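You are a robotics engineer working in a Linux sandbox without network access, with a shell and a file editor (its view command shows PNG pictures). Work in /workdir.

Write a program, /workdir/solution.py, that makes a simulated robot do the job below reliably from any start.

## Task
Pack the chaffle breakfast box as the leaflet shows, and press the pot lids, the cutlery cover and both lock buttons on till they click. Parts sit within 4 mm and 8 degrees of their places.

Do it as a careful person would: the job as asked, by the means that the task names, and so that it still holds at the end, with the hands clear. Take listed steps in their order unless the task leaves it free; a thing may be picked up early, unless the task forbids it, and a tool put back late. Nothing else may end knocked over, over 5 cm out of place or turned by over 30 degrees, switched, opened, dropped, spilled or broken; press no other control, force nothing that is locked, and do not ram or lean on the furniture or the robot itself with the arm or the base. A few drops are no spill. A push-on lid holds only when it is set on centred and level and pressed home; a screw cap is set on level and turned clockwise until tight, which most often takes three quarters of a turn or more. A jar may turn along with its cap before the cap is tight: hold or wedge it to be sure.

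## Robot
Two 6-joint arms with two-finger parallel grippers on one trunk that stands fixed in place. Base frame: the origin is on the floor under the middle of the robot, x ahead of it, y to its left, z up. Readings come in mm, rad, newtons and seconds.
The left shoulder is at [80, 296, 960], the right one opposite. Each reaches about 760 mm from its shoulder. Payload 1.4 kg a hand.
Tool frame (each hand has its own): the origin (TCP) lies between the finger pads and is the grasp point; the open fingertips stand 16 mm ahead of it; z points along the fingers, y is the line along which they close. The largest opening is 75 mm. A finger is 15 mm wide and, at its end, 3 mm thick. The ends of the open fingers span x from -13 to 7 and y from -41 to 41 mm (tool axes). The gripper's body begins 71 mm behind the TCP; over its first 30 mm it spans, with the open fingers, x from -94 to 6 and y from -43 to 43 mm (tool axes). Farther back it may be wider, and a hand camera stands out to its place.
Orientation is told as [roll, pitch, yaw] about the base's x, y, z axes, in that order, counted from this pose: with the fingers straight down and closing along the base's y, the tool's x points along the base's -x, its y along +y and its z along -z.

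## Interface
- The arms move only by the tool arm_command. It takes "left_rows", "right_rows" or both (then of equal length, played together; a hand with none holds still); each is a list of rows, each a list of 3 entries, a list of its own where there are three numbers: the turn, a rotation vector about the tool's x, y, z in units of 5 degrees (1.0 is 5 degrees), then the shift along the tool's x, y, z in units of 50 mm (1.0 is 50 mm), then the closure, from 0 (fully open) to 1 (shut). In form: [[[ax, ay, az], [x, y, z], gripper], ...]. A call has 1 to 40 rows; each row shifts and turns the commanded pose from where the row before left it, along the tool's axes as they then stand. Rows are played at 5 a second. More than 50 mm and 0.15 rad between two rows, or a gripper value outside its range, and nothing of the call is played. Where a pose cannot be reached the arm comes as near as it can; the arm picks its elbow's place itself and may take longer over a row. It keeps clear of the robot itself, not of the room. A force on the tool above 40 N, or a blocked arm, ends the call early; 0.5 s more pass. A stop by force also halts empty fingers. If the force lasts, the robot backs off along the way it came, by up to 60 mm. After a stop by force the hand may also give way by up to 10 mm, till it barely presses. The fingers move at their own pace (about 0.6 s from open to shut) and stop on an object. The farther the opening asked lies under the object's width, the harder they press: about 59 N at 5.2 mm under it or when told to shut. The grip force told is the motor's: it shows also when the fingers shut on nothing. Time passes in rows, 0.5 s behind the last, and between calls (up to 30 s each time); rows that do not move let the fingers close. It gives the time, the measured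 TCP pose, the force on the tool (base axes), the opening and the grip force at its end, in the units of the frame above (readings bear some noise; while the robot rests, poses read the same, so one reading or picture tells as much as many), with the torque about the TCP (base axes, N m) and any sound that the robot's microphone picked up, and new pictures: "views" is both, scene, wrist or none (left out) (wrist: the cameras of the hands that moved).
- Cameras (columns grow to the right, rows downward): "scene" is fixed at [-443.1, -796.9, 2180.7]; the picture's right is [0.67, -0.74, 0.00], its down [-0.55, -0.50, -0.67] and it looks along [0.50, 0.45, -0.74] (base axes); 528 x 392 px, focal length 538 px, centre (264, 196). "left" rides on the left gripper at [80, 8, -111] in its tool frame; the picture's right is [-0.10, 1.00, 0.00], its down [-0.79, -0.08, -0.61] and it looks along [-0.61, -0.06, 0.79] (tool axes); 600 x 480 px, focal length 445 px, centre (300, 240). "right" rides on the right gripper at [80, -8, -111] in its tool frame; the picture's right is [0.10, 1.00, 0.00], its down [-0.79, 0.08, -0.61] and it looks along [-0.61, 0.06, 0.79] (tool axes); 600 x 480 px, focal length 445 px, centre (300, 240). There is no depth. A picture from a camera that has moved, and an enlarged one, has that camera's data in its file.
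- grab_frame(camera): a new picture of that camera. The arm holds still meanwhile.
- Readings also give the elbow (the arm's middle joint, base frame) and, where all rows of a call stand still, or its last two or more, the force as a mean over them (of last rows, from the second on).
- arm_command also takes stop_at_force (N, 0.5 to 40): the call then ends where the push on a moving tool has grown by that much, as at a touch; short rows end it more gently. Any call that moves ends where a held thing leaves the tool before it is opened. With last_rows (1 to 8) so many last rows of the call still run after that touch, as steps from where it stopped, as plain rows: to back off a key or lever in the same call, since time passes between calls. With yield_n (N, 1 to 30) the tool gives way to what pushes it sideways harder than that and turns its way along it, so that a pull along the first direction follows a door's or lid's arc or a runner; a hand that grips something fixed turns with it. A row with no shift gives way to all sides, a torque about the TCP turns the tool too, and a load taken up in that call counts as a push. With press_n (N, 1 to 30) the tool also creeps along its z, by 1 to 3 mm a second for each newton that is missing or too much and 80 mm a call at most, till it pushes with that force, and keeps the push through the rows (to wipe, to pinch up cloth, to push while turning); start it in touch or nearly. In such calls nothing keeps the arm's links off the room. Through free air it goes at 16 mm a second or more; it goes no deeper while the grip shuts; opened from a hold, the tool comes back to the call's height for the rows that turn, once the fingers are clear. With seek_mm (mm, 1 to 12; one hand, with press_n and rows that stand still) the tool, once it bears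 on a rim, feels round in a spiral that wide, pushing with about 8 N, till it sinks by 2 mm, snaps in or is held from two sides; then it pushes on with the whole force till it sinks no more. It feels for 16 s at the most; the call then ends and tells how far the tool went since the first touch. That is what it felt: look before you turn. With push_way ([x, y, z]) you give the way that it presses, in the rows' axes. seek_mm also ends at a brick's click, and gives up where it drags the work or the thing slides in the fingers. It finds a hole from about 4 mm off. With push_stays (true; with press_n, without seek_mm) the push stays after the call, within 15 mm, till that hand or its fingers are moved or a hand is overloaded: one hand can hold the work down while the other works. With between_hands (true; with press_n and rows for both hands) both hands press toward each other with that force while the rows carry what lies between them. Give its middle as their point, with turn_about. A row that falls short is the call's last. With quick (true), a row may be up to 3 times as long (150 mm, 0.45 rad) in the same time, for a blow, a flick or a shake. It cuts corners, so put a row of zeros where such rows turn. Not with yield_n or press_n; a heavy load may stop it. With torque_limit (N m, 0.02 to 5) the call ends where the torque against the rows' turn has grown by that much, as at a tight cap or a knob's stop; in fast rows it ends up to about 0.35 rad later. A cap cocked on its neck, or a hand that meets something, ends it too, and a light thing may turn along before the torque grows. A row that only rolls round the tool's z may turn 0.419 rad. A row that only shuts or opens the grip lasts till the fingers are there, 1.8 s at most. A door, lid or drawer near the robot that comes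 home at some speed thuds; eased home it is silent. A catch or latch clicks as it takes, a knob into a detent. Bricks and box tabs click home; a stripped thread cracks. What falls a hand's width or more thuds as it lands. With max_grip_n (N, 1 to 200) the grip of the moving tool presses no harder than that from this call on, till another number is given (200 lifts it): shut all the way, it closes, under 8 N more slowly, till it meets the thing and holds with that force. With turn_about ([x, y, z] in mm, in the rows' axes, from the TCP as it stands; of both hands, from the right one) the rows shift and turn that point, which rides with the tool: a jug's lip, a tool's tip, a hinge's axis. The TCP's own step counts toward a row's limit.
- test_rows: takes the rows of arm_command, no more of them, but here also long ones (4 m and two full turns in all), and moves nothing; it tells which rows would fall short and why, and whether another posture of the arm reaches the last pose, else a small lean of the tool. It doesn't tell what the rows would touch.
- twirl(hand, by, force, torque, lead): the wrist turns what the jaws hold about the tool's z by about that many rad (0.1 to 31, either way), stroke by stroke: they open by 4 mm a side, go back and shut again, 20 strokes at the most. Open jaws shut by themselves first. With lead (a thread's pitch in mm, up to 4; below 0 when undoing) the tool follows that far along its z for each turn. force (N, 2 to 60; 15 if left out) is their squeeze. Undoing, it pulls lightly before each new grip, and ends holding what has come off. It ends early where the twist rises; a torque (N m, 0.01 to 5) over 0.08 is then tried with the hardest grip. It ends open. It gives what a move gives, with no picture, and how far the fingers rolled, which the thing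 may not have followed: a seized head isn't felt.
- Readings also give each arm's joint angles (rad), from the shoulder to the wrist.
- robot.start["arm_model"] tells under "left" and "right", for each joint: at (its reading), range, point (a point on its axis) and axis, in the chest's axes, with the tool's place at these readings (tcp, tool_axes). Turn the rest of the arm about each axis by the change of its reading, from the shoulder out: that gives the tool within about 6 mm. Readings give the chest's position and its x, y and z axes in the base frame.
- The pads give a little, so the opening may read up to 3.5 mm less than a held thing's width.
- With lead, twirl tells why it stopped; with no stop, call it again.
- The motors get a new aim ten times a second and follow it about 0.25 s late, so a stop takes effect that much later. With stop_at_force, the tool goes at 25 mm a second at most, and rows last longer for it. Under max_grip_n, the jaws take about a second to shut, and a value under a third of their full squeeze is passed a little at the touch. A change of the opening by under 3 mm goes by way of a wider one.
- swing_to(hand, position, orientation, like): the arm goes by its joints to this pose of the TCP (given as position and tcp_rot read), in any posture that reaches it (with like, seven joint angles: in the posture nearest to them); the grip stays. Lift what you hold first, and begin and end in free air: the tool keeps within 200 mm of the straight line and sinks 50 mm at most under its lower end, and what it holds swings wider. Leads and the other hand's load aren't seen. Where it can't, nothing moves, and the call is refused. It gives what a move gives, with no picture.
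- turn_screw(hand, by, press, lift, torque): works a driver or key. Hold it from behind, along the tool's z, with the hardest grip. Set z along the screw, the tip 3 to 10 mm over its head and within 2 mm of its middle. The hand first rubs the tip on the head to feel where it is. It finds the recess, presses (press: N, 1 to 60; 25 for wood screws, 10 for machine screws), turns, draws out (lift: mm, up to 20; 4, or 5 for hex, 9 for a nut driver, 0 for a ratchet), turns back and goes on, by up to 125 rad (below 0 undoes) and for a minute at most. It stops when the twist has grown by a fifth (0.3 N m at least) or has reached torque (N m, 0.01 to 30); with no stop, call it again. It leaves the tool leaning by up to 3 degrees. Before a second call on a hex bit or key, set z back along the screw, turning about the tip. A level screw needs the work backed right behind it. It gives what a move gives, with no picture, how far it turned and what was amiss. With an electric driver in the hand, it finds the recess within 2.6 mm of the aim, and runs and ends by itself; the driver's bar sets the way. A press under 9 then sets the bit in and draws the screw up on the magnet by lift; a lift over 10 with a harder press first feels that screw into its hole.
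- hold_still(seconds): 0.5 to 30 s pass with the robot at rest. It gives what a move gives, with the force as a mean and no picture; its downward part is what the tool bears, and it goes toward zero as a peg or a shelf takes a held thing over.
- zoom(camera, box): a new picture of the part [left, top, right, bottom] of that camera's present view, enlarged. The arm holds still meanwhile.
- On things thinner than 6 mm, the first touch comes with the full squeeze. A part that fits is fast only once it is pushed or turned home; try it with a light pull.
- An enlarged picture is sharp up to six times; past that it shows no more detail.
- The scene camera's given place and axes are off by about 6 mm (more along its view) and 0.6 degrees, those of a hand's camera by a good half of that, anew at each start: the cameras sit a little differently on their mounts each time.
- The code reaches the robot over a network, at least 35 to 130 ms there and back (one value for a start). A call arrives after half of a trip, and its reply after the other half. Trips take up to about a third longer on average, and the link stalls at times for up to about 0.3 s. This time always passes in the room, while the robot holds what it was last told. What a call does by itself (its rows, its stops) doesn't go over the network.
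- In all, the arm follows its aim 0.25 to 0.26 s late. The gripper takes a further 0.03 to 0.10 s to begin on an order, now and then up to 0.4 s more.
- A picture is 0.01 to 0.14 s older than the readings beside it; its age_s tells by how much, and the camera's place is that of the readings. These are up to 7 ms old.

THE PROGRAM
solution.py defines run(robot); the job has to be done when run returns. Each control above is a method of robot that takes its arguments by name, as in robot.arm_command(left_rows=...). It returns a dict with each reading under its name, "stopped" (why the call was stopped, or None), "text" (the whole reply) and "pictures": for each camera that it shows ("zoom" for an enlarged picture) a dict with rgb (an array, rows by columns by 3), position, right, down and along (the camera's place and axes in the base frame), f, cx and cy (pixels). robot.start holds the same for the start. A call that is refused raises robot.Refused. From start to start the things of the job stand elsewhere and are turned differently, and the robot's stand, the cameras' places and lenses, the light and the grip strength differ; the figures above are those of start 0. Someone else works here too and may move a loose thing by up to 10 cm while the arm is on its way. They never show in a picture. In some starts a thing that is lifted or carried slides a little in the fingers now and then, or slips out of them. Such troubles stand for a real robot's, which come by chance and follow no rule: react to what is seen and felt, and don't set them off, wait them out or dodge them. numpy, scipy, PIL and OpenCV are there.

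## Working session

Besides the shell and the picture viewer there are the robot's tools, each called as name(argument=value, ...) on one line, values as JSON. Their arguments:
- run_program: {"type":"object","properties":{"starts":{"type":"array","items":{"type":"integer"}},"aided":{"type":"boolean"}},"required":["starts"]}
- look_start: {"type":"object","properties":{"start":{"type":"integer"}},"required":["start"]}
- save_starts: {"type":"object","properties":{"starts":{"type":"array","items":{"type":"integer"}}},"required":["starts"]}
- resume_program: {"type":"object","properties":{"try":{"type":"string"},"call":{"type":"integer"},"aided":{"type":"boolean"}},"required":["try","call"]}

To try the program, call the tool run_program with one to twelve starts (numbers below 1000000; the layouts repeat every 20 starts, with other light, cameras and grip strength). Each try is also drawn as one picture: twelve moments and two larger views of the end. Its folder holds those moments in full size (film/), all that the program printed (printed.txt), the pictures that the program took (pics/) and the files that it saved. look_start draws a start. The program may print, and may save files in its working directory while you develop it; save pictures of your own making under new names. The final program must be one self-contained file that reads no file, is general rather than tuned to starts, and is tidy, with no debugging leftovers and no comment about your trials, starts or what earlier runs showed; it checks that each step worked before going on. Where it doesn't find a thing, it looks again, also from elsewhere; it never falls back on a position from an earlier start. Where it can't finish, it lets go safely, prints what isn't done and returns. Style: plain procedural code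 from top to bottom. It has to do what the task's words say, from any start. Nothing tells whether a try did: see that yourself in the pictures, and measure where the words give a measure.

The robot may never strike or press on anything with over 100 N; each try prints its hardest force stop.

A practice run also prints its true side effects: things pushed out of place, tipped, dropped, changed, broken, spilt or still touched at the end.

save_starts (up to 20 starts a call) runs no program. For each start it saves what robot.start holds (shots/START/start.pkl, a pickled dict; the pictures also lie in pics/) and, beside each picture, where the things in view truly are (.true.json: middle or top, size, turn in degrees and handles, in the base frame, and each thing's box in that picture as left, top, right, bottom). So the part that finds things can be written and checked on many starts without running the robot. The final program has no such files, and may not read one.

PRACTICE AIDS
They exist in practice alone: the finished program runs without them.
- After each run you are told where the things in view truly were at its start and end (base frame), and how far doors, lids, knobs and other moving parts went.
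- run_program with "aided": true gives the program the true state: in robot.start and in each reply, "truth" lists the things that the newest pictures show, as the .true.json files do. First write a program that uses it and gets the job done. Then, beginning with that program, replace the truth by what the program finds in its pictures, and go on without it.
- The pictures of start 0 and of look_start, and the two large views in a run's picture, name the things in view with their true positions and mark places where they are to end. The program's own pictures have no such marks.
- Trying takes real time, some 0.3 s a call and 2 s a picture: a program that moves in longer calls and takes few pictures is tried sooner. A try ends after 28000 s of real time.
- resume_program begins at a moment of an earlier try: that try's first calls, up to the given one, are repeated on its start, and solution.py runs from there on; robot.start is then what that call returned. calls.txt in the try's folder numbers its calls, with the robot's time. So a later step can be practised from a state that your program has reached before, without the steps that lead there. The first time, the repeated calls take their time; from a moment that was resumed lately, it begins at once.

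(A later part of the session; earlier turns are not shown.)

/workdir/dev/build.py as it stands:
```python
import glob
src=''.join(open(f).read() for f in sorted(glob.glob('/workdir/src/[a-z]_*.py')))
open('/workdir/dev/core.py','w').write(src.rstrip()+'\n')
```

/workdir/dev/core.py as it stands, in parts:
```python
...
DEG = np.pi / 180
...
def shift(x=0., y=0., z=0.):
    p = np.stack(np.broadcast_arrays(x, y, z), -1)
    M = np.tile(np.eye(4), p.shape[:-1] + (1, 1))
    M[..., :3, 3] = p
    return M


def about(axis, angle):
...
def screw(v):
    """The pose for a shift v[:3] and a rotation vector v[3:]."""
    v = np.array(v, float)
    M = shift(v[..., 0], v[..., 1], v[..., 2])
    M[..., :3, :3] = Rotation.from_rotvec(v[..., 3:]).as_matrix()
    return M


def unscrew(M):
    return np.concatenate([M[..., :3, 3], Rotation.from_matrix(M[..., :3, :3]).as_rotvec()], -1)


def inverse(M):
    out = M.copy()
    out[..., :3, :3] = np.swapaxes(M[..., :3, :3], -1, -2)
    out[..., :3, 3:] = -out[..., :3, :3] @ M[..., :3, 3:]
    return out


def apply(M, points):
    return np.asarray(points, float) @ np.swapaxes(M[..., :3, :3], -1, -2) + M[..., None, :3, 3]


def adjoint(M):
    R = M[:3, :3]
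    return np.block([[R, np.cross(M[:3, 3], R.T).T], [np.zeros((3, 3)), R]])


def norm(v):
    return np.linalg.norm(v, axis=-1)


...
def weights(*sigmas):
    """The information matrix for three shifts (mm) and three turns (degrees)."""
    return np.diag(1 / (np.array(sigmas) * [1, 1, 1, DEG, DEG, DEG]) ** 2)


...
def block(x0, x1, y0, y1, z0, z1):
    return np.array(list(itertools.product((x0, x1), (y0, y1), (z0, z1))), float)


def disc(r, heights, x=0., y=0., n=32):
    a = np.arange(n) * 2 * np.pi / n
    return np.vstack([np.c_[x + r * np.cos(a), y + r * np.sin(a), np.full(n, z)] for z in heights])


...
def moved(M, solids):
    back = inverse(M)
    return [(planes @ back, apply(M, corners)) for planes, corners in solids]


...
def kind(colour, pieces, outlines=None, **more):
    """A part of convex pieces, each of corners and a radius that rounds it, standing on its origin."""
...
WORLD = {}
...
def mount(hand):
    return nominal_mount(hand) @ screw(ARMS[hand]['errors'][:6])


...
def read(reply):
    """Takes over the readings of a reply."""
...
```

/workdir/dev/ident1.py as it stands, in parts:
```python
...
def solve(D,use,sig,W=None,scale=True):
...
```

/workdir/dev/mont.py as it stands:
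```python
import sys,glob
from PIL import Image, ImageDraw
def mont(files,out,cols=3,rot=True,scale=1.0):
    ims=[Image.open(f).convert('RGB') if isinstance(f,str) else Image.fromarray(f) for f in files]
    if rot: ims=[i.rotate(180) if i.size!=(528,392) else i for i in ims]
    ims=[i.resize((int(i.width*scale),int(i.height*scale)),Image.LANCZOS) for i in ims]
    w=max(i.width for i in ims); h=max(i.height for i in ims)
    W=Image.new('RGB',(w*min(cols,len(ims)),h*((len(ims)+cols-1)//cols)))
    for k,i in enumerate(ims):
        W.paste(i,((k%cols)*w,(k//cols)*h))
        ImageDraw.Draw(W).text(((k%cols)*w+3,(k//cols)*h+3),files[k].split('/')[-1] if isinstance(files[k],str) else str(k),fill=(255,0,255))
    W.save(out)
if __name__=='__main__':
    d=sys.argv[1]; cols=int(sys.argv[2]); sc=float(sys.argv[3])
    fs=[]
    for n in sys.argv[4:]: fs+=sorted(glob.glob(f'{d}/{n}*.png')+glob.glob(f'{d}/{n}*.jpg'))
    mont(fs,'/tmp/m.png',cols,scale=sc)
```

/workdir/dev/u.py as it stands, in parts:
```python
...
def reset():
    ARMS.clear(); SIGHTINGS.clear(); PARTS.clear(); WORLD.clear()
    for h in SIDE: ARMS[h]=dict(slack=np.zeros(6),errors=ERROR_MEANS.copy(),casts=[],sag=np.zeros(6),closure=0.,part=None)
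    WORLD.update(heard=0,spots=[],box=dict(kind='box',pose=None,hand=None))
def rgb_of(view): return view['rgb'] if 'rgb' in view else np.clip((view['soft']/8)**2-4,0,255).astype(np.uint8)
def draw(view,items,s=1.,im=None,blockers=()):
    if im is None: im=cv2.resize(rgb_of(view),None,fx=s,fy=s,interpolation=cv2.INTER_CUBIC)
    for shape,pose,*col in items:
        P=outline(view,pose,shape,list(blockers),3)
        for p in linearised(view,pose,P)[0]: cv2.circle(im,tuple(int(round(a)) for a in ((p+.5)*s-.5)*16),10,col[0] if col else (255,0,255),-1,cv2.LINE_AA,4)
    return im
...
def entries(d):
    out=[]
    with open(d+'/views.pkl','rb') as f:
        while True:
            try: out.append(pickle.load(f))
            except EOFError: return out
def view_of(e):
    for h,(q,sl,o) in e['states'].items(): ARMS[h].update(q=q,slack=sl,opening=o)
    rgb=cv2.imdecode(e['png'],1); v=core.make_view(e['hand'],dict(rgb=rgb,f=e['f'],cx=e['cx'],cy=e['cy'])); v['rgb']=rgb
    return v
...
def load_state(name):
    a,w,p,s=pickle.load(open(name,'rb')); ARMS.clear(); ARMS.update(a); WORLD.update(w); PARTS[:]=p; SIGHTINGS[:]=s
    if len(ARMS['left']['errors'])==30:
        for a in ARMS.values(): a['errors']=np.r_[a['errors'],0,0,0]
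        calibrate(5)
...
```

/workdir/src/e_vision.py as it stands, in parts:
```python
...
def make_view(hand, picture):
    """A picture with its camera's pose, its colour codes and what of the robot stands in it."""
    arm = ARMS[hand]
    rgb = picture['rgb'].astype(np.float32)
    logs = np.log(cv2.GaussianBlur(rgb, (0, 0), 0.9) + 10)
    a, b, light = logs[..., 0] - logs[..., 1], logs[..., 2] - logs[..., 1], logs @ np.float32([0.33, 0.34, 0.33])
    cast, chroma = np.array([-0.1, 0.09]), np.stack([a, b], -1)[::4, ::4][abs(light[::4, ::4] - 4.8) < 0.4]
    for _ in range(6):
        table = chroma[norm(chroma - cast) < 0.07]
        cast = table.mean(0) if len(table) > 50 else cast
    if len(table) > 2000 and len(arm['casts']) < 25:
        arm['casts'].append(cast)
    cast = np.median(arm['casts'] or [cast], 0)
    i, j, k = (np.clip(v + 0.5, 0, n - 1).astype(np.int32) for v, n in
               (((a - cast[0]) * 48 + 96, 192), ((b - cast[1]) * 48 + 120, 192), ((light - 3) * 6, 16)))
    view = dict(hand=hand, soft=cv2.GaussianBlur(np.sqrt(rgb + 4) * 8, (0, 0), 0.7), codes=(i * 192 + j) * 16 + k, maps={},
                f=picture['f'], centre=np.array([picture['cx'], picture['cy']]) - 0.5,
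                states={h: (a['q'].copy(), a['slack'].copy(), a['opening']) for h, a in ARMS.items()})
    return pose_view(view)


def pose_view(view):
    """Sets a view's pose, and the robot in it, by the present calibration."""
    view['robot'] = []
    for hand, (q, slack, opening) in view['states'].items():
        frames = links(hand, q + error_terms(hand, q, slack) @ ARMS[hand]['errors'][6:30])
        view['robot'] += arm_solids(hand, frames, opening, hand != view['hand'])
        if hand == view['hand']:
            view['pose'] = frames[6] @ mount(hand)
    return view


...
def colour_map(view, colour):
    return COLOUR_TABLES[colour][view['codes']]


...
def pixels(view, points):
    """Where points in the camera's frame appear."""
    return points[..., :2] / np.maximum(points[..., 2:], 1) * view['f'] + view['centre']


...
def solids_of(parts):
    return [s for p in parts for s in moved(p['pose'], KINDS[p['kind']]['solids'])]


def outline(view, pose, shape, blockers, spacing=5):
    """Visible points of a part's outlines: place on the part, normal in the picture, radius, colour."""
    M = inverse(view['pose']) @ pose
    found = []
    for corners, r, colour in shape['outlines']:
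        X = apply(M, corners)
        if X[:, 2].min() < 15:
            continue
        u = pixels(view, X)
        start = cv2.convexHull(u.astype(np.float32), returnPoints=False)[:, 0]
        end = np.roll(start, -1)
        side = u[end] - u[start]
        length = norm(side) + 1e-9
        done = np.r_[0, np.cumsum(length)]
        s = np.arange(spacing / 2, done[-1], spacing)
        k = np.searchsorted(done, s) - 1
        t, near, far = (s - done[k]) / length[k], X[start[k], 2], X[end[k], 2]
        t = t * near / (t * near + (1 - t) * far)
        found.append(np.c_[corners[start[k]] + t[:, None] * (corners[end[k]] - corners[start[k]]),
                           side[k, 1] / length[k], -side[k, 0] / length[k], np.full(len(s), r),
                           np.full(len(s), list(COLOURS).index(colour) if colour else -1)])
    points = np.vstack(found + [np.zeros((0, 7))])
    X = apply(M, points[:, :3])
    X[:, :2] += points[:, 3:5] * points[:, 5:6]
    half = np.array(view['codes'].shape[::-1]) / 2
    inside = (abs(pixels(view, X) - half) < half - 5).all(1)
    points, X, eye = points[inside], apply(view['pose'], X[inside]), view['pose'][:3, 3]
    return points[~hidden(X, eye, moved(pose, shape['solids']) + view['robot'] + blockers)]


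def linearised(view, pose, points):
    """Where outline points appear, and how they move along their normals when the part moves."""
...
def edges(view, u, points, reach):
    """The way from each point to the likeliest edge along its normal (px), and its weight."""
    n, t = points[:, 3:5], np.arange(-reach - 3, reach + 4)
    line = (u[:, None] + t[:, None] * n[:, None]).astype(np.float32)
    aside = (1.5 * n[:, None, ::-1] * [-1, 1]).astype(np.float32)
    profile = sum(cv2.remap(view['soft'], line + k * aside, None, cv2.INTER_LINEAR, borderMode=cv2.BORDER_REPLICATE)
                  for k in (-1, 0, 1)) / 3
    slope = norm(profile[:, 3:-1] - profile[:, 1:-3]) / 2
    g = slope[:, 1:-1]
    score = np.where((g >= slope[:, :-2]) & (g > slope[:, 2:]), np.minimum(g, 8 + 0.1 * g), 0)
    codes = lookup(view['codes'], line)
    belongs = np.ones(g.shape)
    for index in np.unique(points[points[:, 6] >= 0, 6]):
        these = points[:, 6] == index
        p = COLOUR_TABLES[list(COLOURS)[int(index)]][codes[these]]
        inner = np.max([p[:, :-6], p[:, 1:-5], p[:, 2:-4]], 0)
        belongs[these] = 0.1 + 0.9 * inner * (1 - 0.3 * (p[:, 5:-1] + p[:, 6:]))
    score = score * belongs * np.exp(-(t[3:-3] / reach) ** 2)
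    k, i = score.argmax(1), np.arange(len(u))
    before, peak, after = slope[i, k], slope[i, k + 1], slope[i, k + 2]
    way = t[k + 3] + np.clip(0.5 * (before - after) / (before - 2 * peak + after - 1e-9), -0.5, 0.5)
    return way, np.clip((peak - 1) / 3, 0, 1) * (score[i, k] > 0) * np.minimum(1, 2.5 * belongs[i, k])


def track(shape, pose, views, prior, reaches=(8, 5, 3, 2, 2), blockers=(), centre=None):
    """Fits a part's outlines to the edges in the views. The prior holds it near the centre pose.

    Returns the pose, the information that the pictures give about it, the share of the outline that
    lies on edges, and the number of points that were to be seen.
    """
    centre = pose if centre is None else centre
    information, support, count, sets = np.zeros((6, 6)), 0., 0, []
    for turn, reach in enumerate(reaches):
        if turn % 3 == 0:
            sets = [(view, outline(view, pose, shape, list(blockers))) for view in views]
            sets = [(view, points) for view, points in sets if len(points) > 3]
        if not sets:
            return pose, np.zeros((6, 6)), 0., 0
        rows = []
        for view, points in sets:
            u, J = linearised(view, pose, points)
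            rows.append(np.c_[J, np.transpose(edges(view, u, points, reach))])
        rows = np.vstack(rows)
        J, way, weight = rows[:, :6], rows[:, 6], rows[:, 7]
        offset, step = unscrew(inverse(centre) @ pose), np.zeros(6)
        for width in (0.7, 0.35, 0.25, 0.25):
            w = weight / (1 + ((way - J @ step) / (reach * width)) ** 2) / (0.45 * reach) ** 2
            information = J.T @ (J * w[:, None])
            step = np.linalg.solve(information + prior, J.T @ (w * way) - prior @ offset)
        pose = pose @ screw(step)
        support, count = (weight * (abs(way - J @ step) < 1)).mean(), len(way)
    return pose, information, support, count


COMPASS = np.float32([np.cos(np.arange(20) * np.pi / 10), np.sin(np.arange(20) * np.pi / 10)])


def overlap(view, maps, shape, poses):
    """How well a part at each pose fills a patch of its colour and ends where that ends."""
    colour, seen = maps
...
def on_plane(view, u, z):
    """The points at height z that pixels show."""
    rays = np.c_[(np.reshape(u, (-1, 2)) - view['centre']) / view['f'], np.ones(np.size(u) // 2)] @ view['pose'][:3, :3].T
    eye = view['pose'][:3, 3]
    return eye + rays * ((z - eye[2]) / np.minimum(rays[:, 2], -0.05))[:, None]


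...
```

View /tmp/m.png

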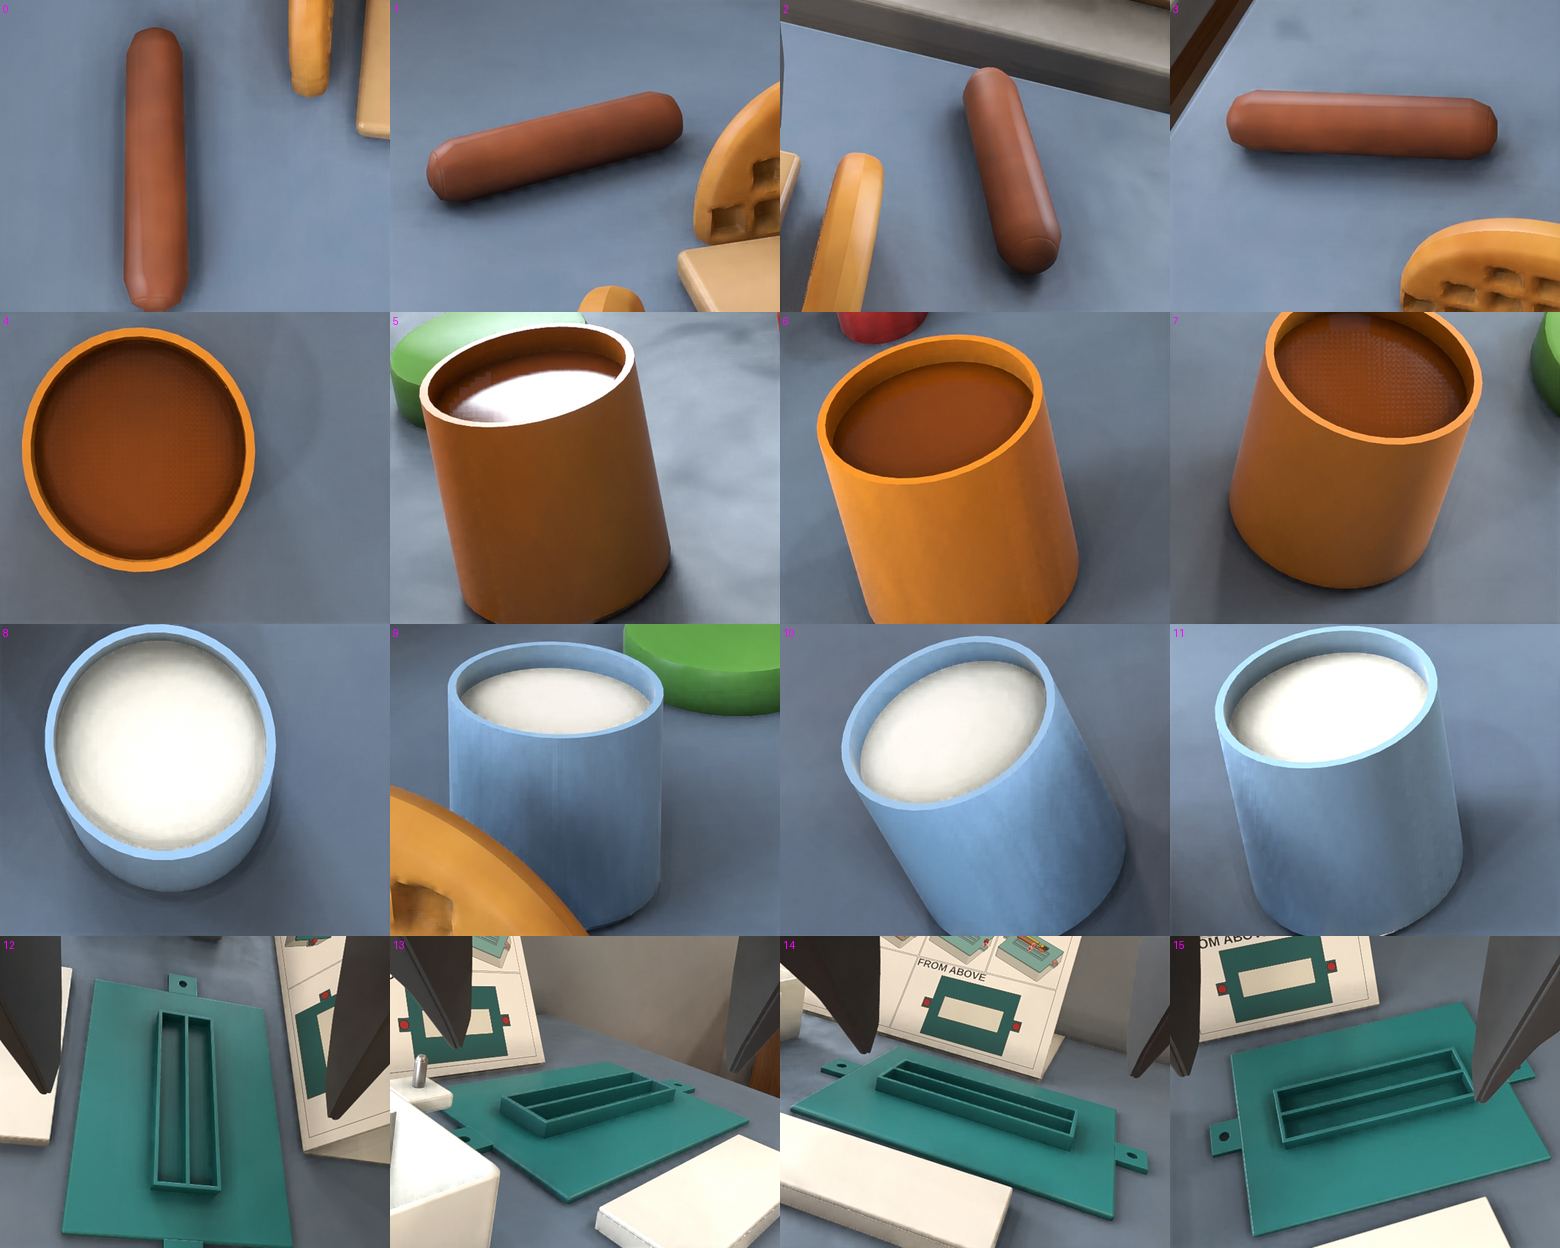

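View /tmp/m2.png

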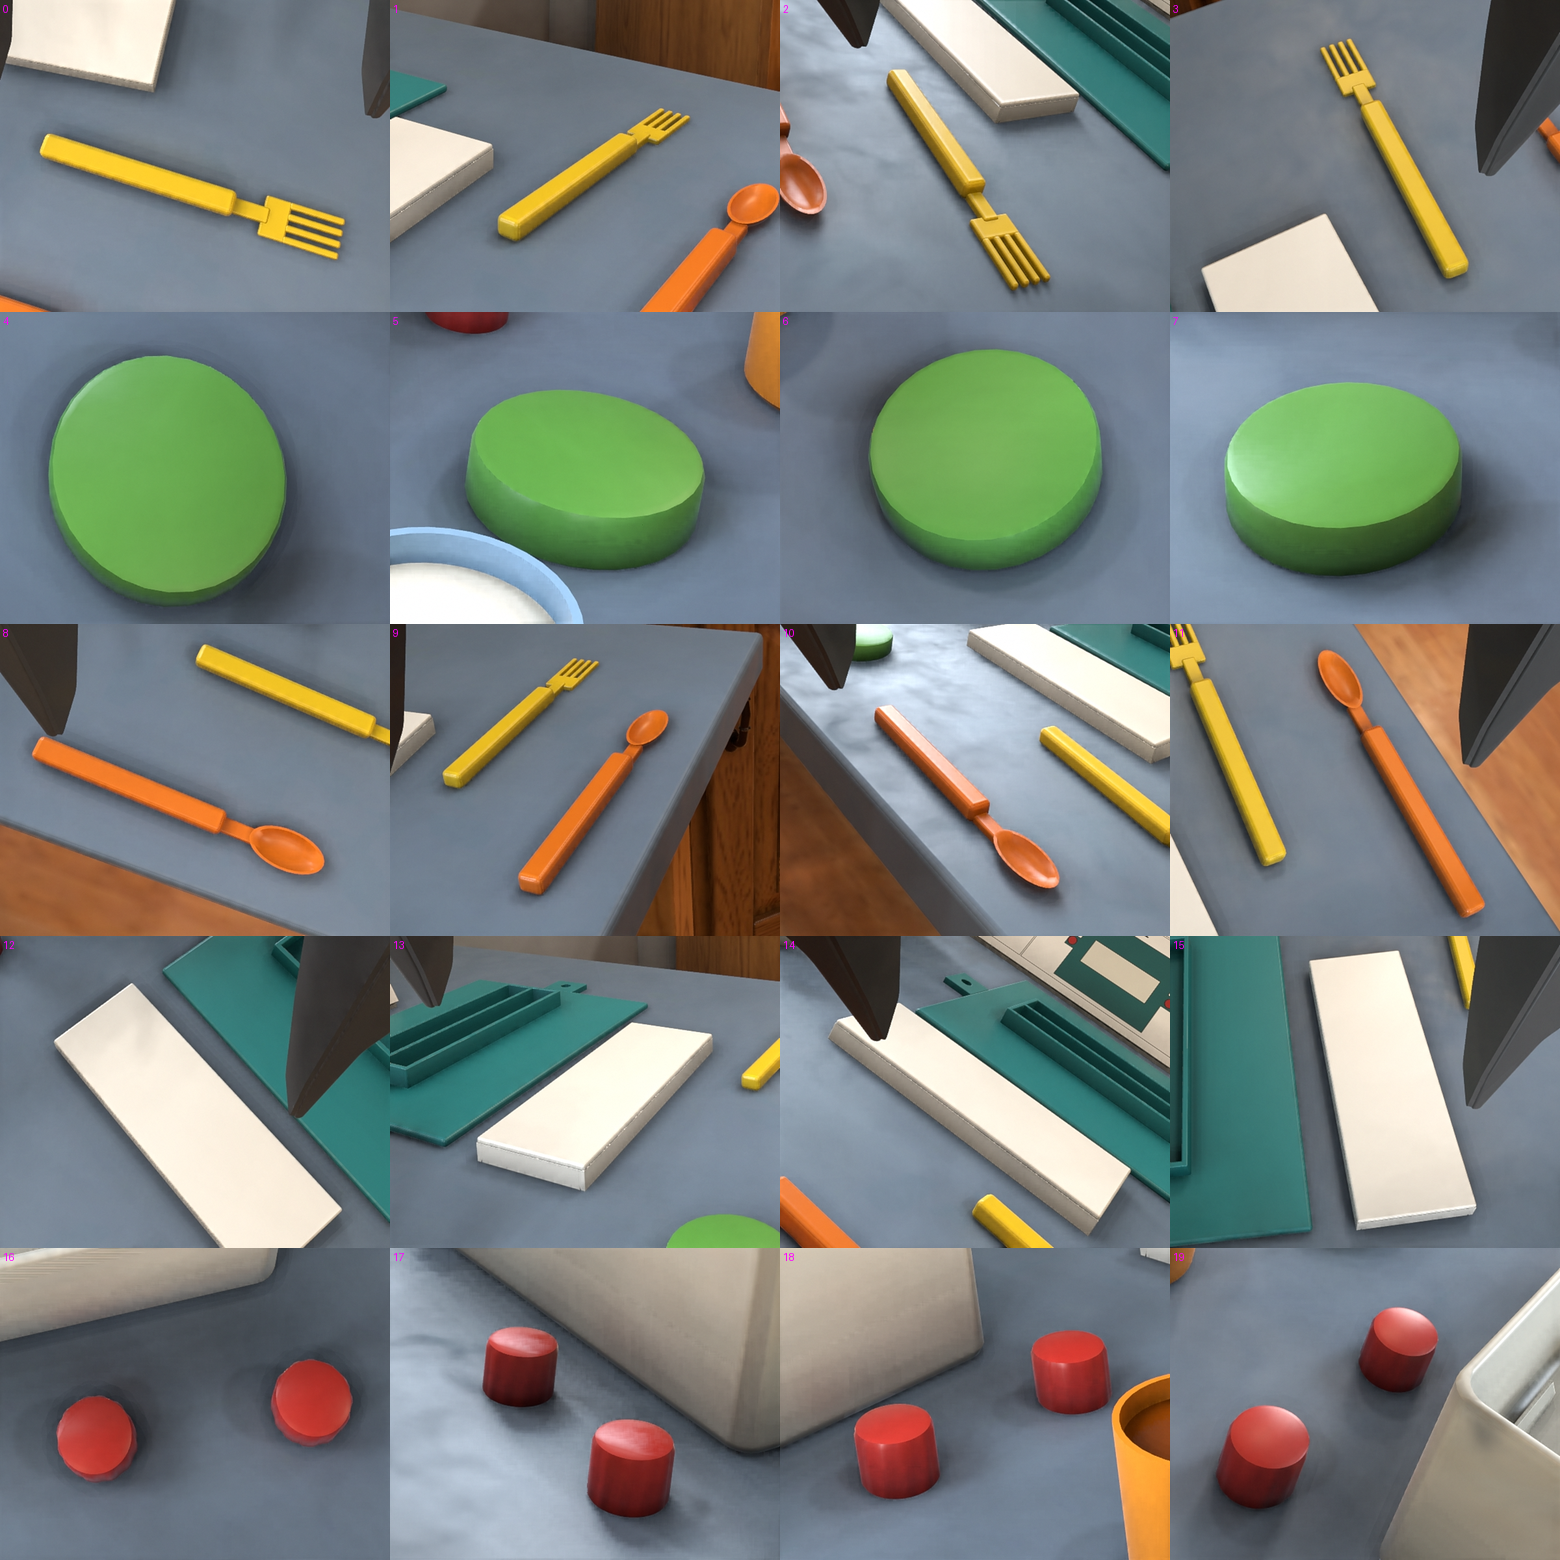

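View /tmp/m3.png

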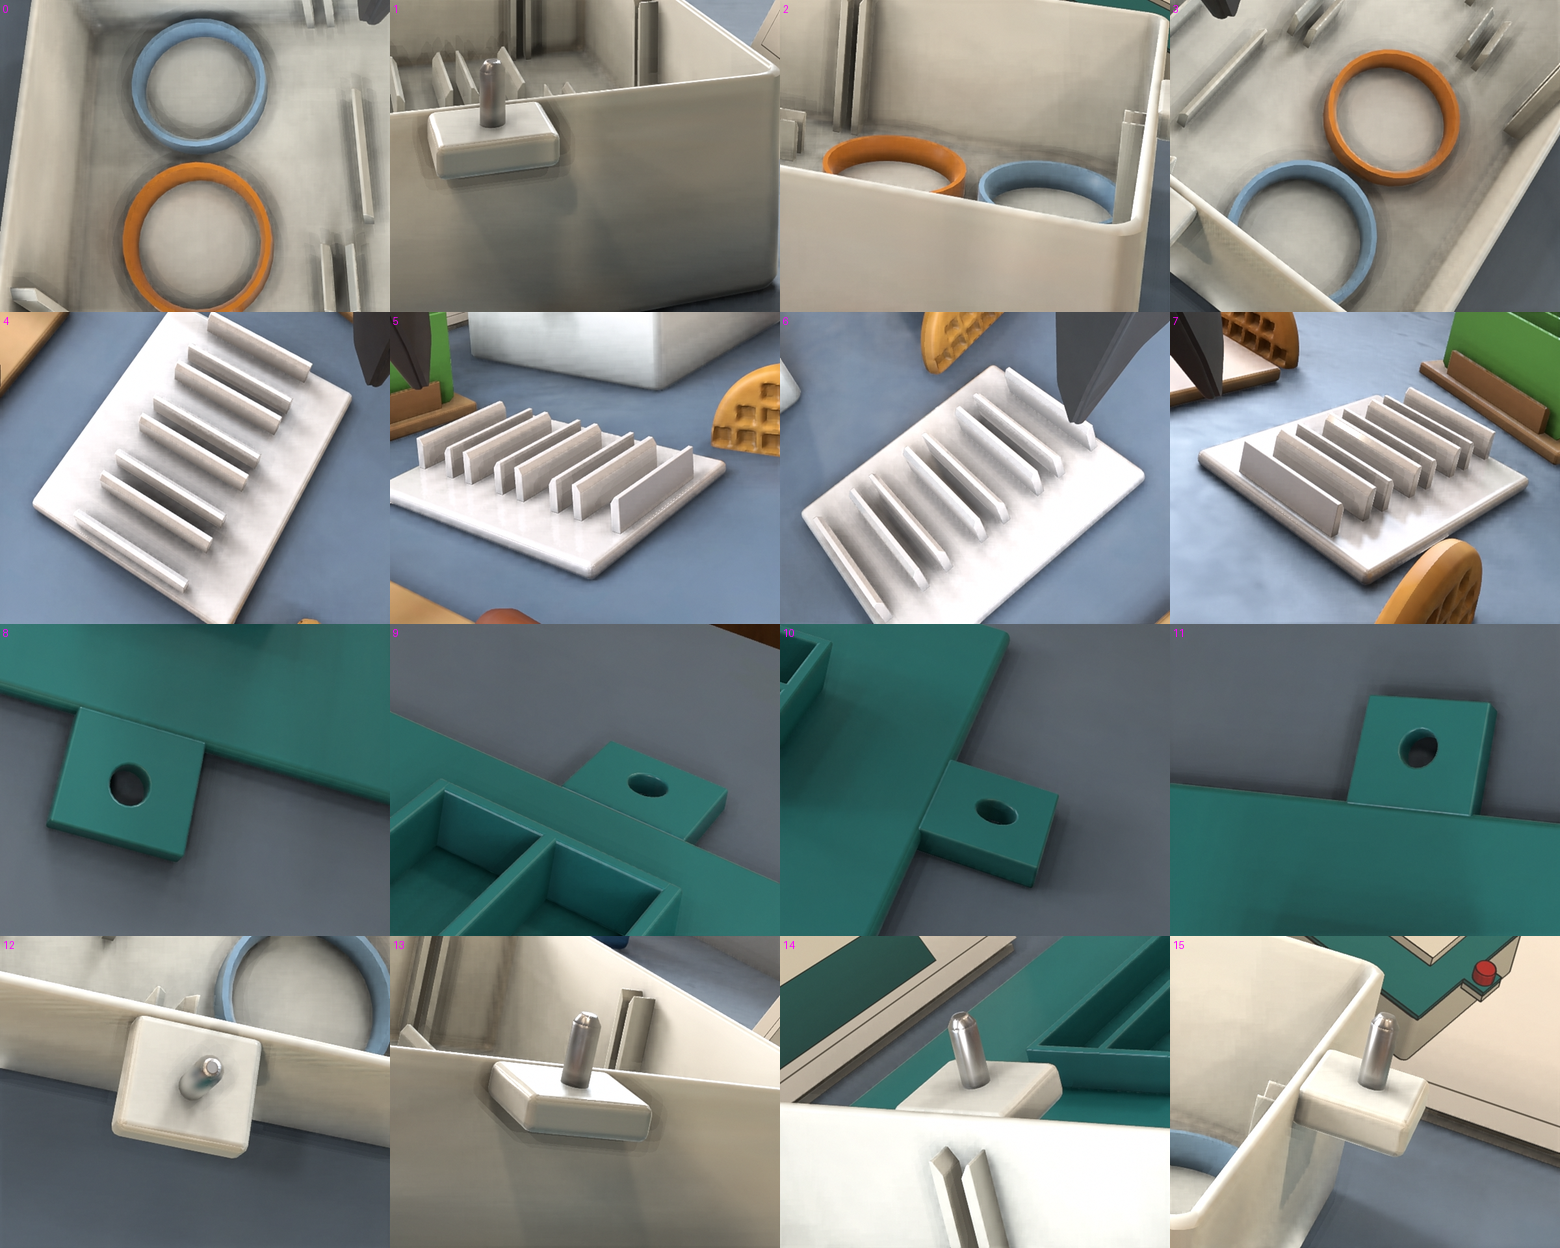

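```bash
cd /workdir
python3 - <<'E'
p='src/e_vision.py'; s=open(p).read()
s=s.replace("soft=cv2.GaussianBlur(np.sqrt(rgb + 4) * 8, (0, 0), 0.7), codes=(i * 192 + j) * 16 + k, maps={},","soft=cv2.GaussianBlur(np.sqrt(rgb + 4) * 512, (0, 0), 0.7).astype(np.int16), codes=(i * 192 + j) * 16 + k,")
s=s.replace("for k in (-1, 0, 1)) / 3","for k in (-1, 0, 1)) / np.float32(192)")
a=s.index("def track("); b=s.index("COMPASS =")
s=s[:a]+'''def track(shape, pose, views, prior, reaches=(8, 5, 3, 2, 2), blockers=(), centre=None):
    """Fits a part's outlines to the edges in the views. The prior holds it near the centre pose.

    Each view may be off by its own slop. Returns the pose, the information that the pictures give about it,
    the share of the outline that lies on edges, and the number of points that were to be seen.
    """
    centre = pose if centre is None else centre
    apart = np.zeros((len(views), 6))
    for turn, reach in enumerate(reaches):
        if turn % 3 == 0:
            sets = [outline(view, pose @ screw(v), shape, list(blockers)) for view, v in zip(views, apart)]
        local, found = adjoint(inverse(pose)), []
        for k, (view, points) in enumerate(zip(views, sets)):
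            if len(points) > 3:
                u, J = linearised(view, pose @ screw(apart[k]), points)
                found.append((k, J, *edges(view, u, points, reach), local @ view['slop'] @ local.T))
        if not found:
            return pose, np.zeros((6, 6)), 0., 0
        offset, before, step = unscrew(inverse(centre) @ pose), apart.copy(), np.zeros(6)
        for width in (0.7, 0.35, 0.25, 0.25):
            terms = []
            for k, J, way, weight, slop in found:
                w = weight / (1 + ((way - J @ (step + apart[k] - before[k])) / (reach * width)) ** 2) / (0.6 * reach) ** 2
                H = J.T @ (J * w[:, None])
                terms.append(np.linalg.solve(np.eye(6) + H @ slop, np.c_[H, J.T @ (w * way) + H @ before[k]]))
            information, pull = np.sum(terms, 0)[:, :6], np.sum(terms, 0)[:, 6]
            step = np.linalg.solve(information + prior, pull - prior @ offset)
            for (k, *_, slop), term in zip(found, terms):
                apart[k] = slop @ (term[:, 6] - term[:, :6] @ step)
        pose = pose @ screw(step)
    fits = np.concatenate([weight * (abs(way - J @ (step + apart[k] - before[k])) < 1.2) for k, J, way, weight, _ in found])
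    return pose, information, fits.mean(), len(fits)


'''+s[b:]
s=s.replace('''            view['pose'] = frames[6] @ mount(hand)
''','''            view['pose'] = frames[6] @ mount(hand)
    view['slop'] = spread_at(view['pose'] @ shift(z=250), 0.6, 0.12)
''')
s=s.replace('''def pose_view(view):''','''def spread_at(pose, mm, degrees):
    """The covariance, in the base frame, of shifts and of turns about a pose's origin."""
    return adjoint(pose) @ np.linalg.inv(weights(mm, mm, mm, degrees, degrees, degrees)) @ adjoint(pose).T


def pose_view(view):''')
s=s.replace("    profile = sum(cv2.remap(view['soft'], line + k * aside, None, cv2.INTER_LINEAR, borderMode=cv2.BORDER_REPLICATE)","    profile = sum(cv2.remap(view['soft'], line + k * aside, None, cv2.INTER_LINEAR, borderMode=cv2.BORDER_REPLICATE)")
open(p,'w').write(s)
p='dev/u.py'; s=open(p).read()
s=s.replace("(view['soft']/8)**2","(view['soft']/512)**2")
open(p,'w').write(s)
E
python3 dev/build.py
cat > dev/gf.py <<'E'
from u import *
import core
from scipy.optimize import least_squares
def sdist(view,pose,corners,r,m):
    X=apply(inverse(view['pose'])@pose,corners); u=pixels(view,X); h=ConvexHull(u,qhull_options='QJ')
    d=m@h.equations[:,:2].T+h.equations[:,2]; k=d.argmax(1)
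    a,b=h.simplices[k].T; t=np.clip(((m-u[a])*(u[b]-u[a])).sum(1)/(norm(u[b]-u[a])**2+1e-9),0,1); P=X[a]+t[:,None]*(X[b]-X[a])
    dd=d.max(1); out=norm(m-(u[a]+t[:,None]*(u[b]-u[a]))); dd=np.where(dd>0,out,dd)
    w=P[:,:2]/P[:,2:]; n=h.equations[k,:2]
    return dd-r*view['f']*np.sqrt((1+(w*w).sum(1))*(1+(w*n).sum(1)**2))/norm(P)
def geofit(build,par,pose,views,fixed=(),blockers=(),reaches=(10,6,4,3),sig=1.0,vs=(1.0,0.3)):
    names=[k for k in par if k not in fixed]; p0=np.array([par[k] for k in names],float); n=len(names)
    x=np.r_[p0,np.zeros(6*len(views))]
    def un(x): return {**par,**dict(zip(names,x[:n]))},[pose@screw(v) for v in x[n:].reshape(-1,6)]
    for reach in reaches:
        P,poses=un(x); pcs,ol=build(P); shape=kind('white',pcs,ol); obs=[]
        for i,(v,M) in enumerate(zip(views,poses)):
            for j,o in enumerate(ol):
                pts=outline(v,M,{**shape,'outlines':[o]},list(blockers),5)
                if len(pts)<2: continue
                uu,_=linearised(v,M,pts); way,w=edges(v,uu,pts,reach); ok=w>0.3
                if ok.any(): obs.append((i,j,(uu+pts[:,3:5]*way[:,None])[ok],w[ok]))
        def res(x):
            P,poses=un(x); _,ol=build(P); V=x[n:].reshape(-1,6)
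            return np.concatenate([sdist(views[i],poses[i],ol[j][0],ol[j][1],m)*w for i,j,m,w in obs]+[(x[:n]-p0)/sig*0.5,((V-V.mean(0))/([vs[0]]*3+[vs[1]*DEG]*3)).ravel()*1.5,V.mean(0)/([5]*3+[0.02]*3)])
        r=least_squares(res,x,loss='soft_l1',f_scale=0.7,max_nfev=7,x_scale=np.r_[np.ones(n),np.tile([1,1,1,.01,.01,.01],len(views))],diff_step=None,jac=lambda x:np.array([(res(x+e)-f0)/e.sum() for f0 in [res(x)] for e in np.diag(np.r_[np.full(n,.02),np.tile([.02]*3+[2e-4]*3,len(views))])]).T); x=r.x
    P,poses=un(x); sd=np.sqrt(np.diag(np.linalg.pinv(r.jac.T@r.jac)))[:n]
    print(' '.join(f'{k}={P[k]:.2f}({s:.2f})' for k,s in zip(names,sd)),'| mad %.2f'%np.median(abs(r.fun)),'z %.1f'%np.mean([M[2,3] for M in poses]))
    return P,poses,kind('white',*build(P))
def load(tagname,dirs=('../runs/010_start3','../runs/012_start3')):
    return [view_of(e) for d in dirs for e in entries(d) if e['tag']==tagname]
E
cat > dev/gf1.py <<'E'
from gf import *
import sys
reset(); load_state('../runs/009_start3/state.pkl')
G=WORLD['box']['pose']@inverse(shift(556,-47,740)@about(2,-89*DEG))
def at(x,y,yaw,z=740): return G@shift(x,y,z)@about(2,yaw*DEG)
def own(p,extra=()): return p,[(c,r,None) for c,r in list(p)+list(extra)]
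def divider(P):
    L,t,h,c=P['L']/2,P['t']/2,P['h'],P['c']
    return own([(np.array([(s*x,e*t,z) for s in(1,-1) for e in(1,-1) for x,z in((L,h),(L,c),(L-c,0))]),0)])
def ice(P): r=P['r']; return own([(block(-P['L']/2+r,P['L']/2-r,-P['t']/2+r,P['t']/2-r,r,P['h']-r),r)])
def chaffle(P):
    a=np.linspace(0,np.pi,21)
    return own([(np.vstack([np.c_[R*np.cos(a),np.full(21,s*y),R*np.sin(a)] for s in(1,-1) for R,y in((P['R'],P['y1']),(P['R2'],P['t']/2))]),0)])
def sausage(P):
    return own([(np.vstack([disc(r,(-x,x),n=10) for r,x in((P['r'],P['x1']),(P['r2'],P['x2']),(P['r3'],P['L']/2))])[:,[2,0,1]]+[0,0,9.5],0)])
def pot(P): return own([(disc(P['r'],(0,P['h'])),0)],[(disc(P['ri'],(P['h'],)),0)])
def cap(P): return own([(np.vstack([disc(P['r'],(0,P['h1'])),disc(P['r2'],(P['h'],))]),0)],[(disc(P['r2'],(P['h'],)),0)])
def cover(P): return own([(block(-P['a'],P['a'],-P['b'],P['b'],0,P['h']),0)])
def lid(P):
    a,b,t=P['a'],P['b'],P['t']; A,B,H,w,m=P['A'],P['B'],P['H'],P['w'],P['m']
    pcs=[(block(-a,a,-b,b,0,t),0)]+[(block(s*(a-.5),s*P['tx'],-P['ty'],P['ty'],0,P['tt']),0) for s in(1,-1)]+[(block(-A,A,-B,B,t,H),0)]
    return own(pcs,[(disc(P['hr'],(P['tt'],),s*P['hx']),0) for s in(1,-1)]+[(block(-A+w,A-w,s*m/2,s*(B-w),H,H)[::2],0) for s in(1,-1)]+[(block(-A,A,-B,B,H,H)[::2],0)])
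def handle(P): r=P['r']; return [(block(-P['x0']+r,P['x1']-r,-P['w']+r,P['w']-r,r,P['h']-r),r),(block(P['x1']-1,P['x2']+1,-P['nw'],P['nw'],P['z0'],P['nz']),0)]
def fork(P): return own(handle(P)+[(block(P['x2'],71,-P['hw'],P['hw'],P['z0'],P['hz']),0)])
def spoon(P):
    c,a=(71+P['x2'])/2,(71-P['x2'])/2
    return own(handle(P)+[(np.vstack([disc(1,(z,))*[a*k,P['hw']*k,1]+[c,0,0] for k,z in((1,P['hz']),(0.9,P['hz']-1.5),(0.5,P['z0']))]),0)])
J=dict(short=('short divider',divider,dict(L=103,t=3,h=54,c=3),at(574,197,-103,748)),
 long=('long divider',divider,dict(L=157,t=3,h=54,c=3),at(636,182,-103,748)),
 ice=('ice pack',ice,dict(L=92,t=22.5,h=53,r=4),at(790,367,100)),
 chaffle=('chaffle half',chaffle,dict(R=46.5,R2=44.5,y1=2.5,t=13),at(361,357,173,769)@about(1,7*DEG)@shift(z=-23)),
 sausage=('sausage link',sausage,dict(r=10,r2=8.5,r3=5.5,x1=38,x2=43,L=92),at(545,420,101)),
 syrup=('syrup pot',pot,dict(r=19,h=38,ri=17),at(362,-127,0)),cheese=('cream cheese pot',pot,dict(r=19,h=38,ri=17),at(370,42,0)),
 cap=('pot lid',cap,dict(r=22.5,h1=9,r2=21.8,h=11),at(388,-51,0)),
 button=('button',cap,dict(r=9,h1=12,r2=8.3,h=15),None),cover=('cover',cover,dict(a=80,b=26,h=11),None),
 lid=('breakfast box lid',lid,dict(a=111.5,b=83,t=4,A=76,B=23,H=17,w=2,m=2,tx=134,ty=12.5,tt=5,hr=3.8,hx=123.6),at(598,-350,-90)),
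 fork=('travel fork',fork,dict(x0=71,x1=21,x2=36,w=5.5,h=9,r=1.5,nw=3,z0=0.5,nz=4,hw=9,hz=3.5),at(398,-430,-94)),
 spoon=('travel spoon',spoon,dict(x0=71,x1=21,x2=36,w=5.5,h=9,r=1.5,nw=3,z0=0.5,nz=4,hw=9,hz=5),at(331,-376,-92)))
ims=[]
for k in sys.argv[1:]:
    tag,b,par,pose=J[k]; V=load('zoom '+tag); N=load('close '+tag); shape=kind('white',*b(par))
    if pose is None:
        v=V[0]; col='red' if k=='button' else 'white'; m=(colour_map(v,col)>.5).astype(np.uint8); n,lab,st,ce=cv2.connectedComponentsWithStats(m); c=ce[1+st[1:,4].argmax()]
        pose=shift(*on_plane(v,c,750)[0,:2],740)@about(2,-90*DEG)
    blk=solids_of([dict(kind='box',pose=WORLD['box']['pose'])])
    if k=='long': blk+=[s for xy in((574,197),(605,190)) for s in moved(at(*xy,-103,748),kind('white',*divider(J['short'][2]))['solids'])]
    cands=[pose] if k!='chaffle' else [pose,at(361,357,173,769)@about(1,-7*DEG)@shift(z=-23)]
    for v in N+V: v['slop']=spread_at(pose,1.5,0.2)
    pose=max((track(shape,p,N,weights(5,5,2,1,1,3),(10,8,6,4,3,2),blk) for p in cands),key=lambda f:f[2])[0]
    pose=track(shape,pose,V,weights(2,2,2,1,1,1),(14,10,8,6,4,3),blk)[0]
    if k=='lid': V=V+load('zoom lidtab')+load('zoom cover')
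    print(k,end=': '); P,poses,shape=geofit(b,par,pose,V,blockers=blk,fixed=('x0',))
    ims+=[draw(v,[(shape,M)],blockers=blk) for v,M in zip(V,poses)][:4]
mont(ims,'/tmp/m_%s.png'%sys.argv[1],4,scale=0.7)
E
cd dev; (python3 gf1.py short long ice chaffle sausage syrup cheese cap & python3 gf1.py button cover fork spoon lid; wait)
```

```text
short: L=103.13(0.42) t=2.23(0.15) h=55.94(0.26) c=3.07(0.30) | mad 0.16 z 745.3
long: L=156.88(0.44) t=4.09(0.32) h=52.77(0.20) c=2.55(0.34) | mad 0.09 z 745.2
ice: L=92.28(1.47) t=22.98(1.27) h=52.70(1.47) r=3.94(1.71) | mad 0.07 z 737.9
chaffle: R=46.67(0.15) R2=44.27(0.15) y1=2.84(0.15) t=12.87(0.06) | mad 0.22 z 743.7
sausage: r=10.16(0.03) r2=7.61(0.08) r3=2.89(0.26) x1=37.47(0.19) x2=43.94(0.16) L=93.06(0.35) | mad 0.20 z 737.7
syrup: r=19.16(0.06) h=36.88(0.12) ri=17.72(0.06) | mad 0.38 z 738.8
cheese: r=18.39(0.05) h=38.29(0.10) ri=17.92(0.05) | mad 0.76 z 739.4
cap: r=22.69(0.04) h1=8.53(0.09) r2=22.13(0.03) h=10.09(0.03) | mad 0.15 z 740.2
button: r=10.01(0.03) h1=12.43(0.27) r2=9.56(0.03) h=14.28(0.05) | mad 0.20 z 738.4
cover: a=81.35(0.21) b=27.92(0.08) h=8.62(0.35) | mad 0.16 z 743.7
fork: x1=21.50(0.25) x2=35.50(0.18) w=5.52(0.17) h=10.04(0.70) r=2.91(0.59) nw=3.11(0.08) z0=1.19(0.61) nz=4.68(0.62) hw=8.73(0.05) hz=3.50(0.62) | mad 0.16 z 738.7
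spoon: x1=20.52(0.17) x2=34.95(0.14) w=5.29(0.05) h=7.61(0.45) r=1.25(0.38) nw=3.26(0.08) z0=-0.36(0.29) nz=2.96(0.29) hw=9.10(0.04) hz=4.07(0.26) | mad 0.12 z 741.6
lid: a=111.36(0.17) b=82.54(0.13) t=4.12(0.05) A=75.44(0.12) B=22.24(0.04) H=16.97(0.06) w=0.26(0.03) m=2.72(0.03) tx=134.59(0.20) ty=13.36(0.04) tt=4.96(0.05) hr=3.85(0.03) hx=123.59(0.19) | mad 0.34 z 737.4
```

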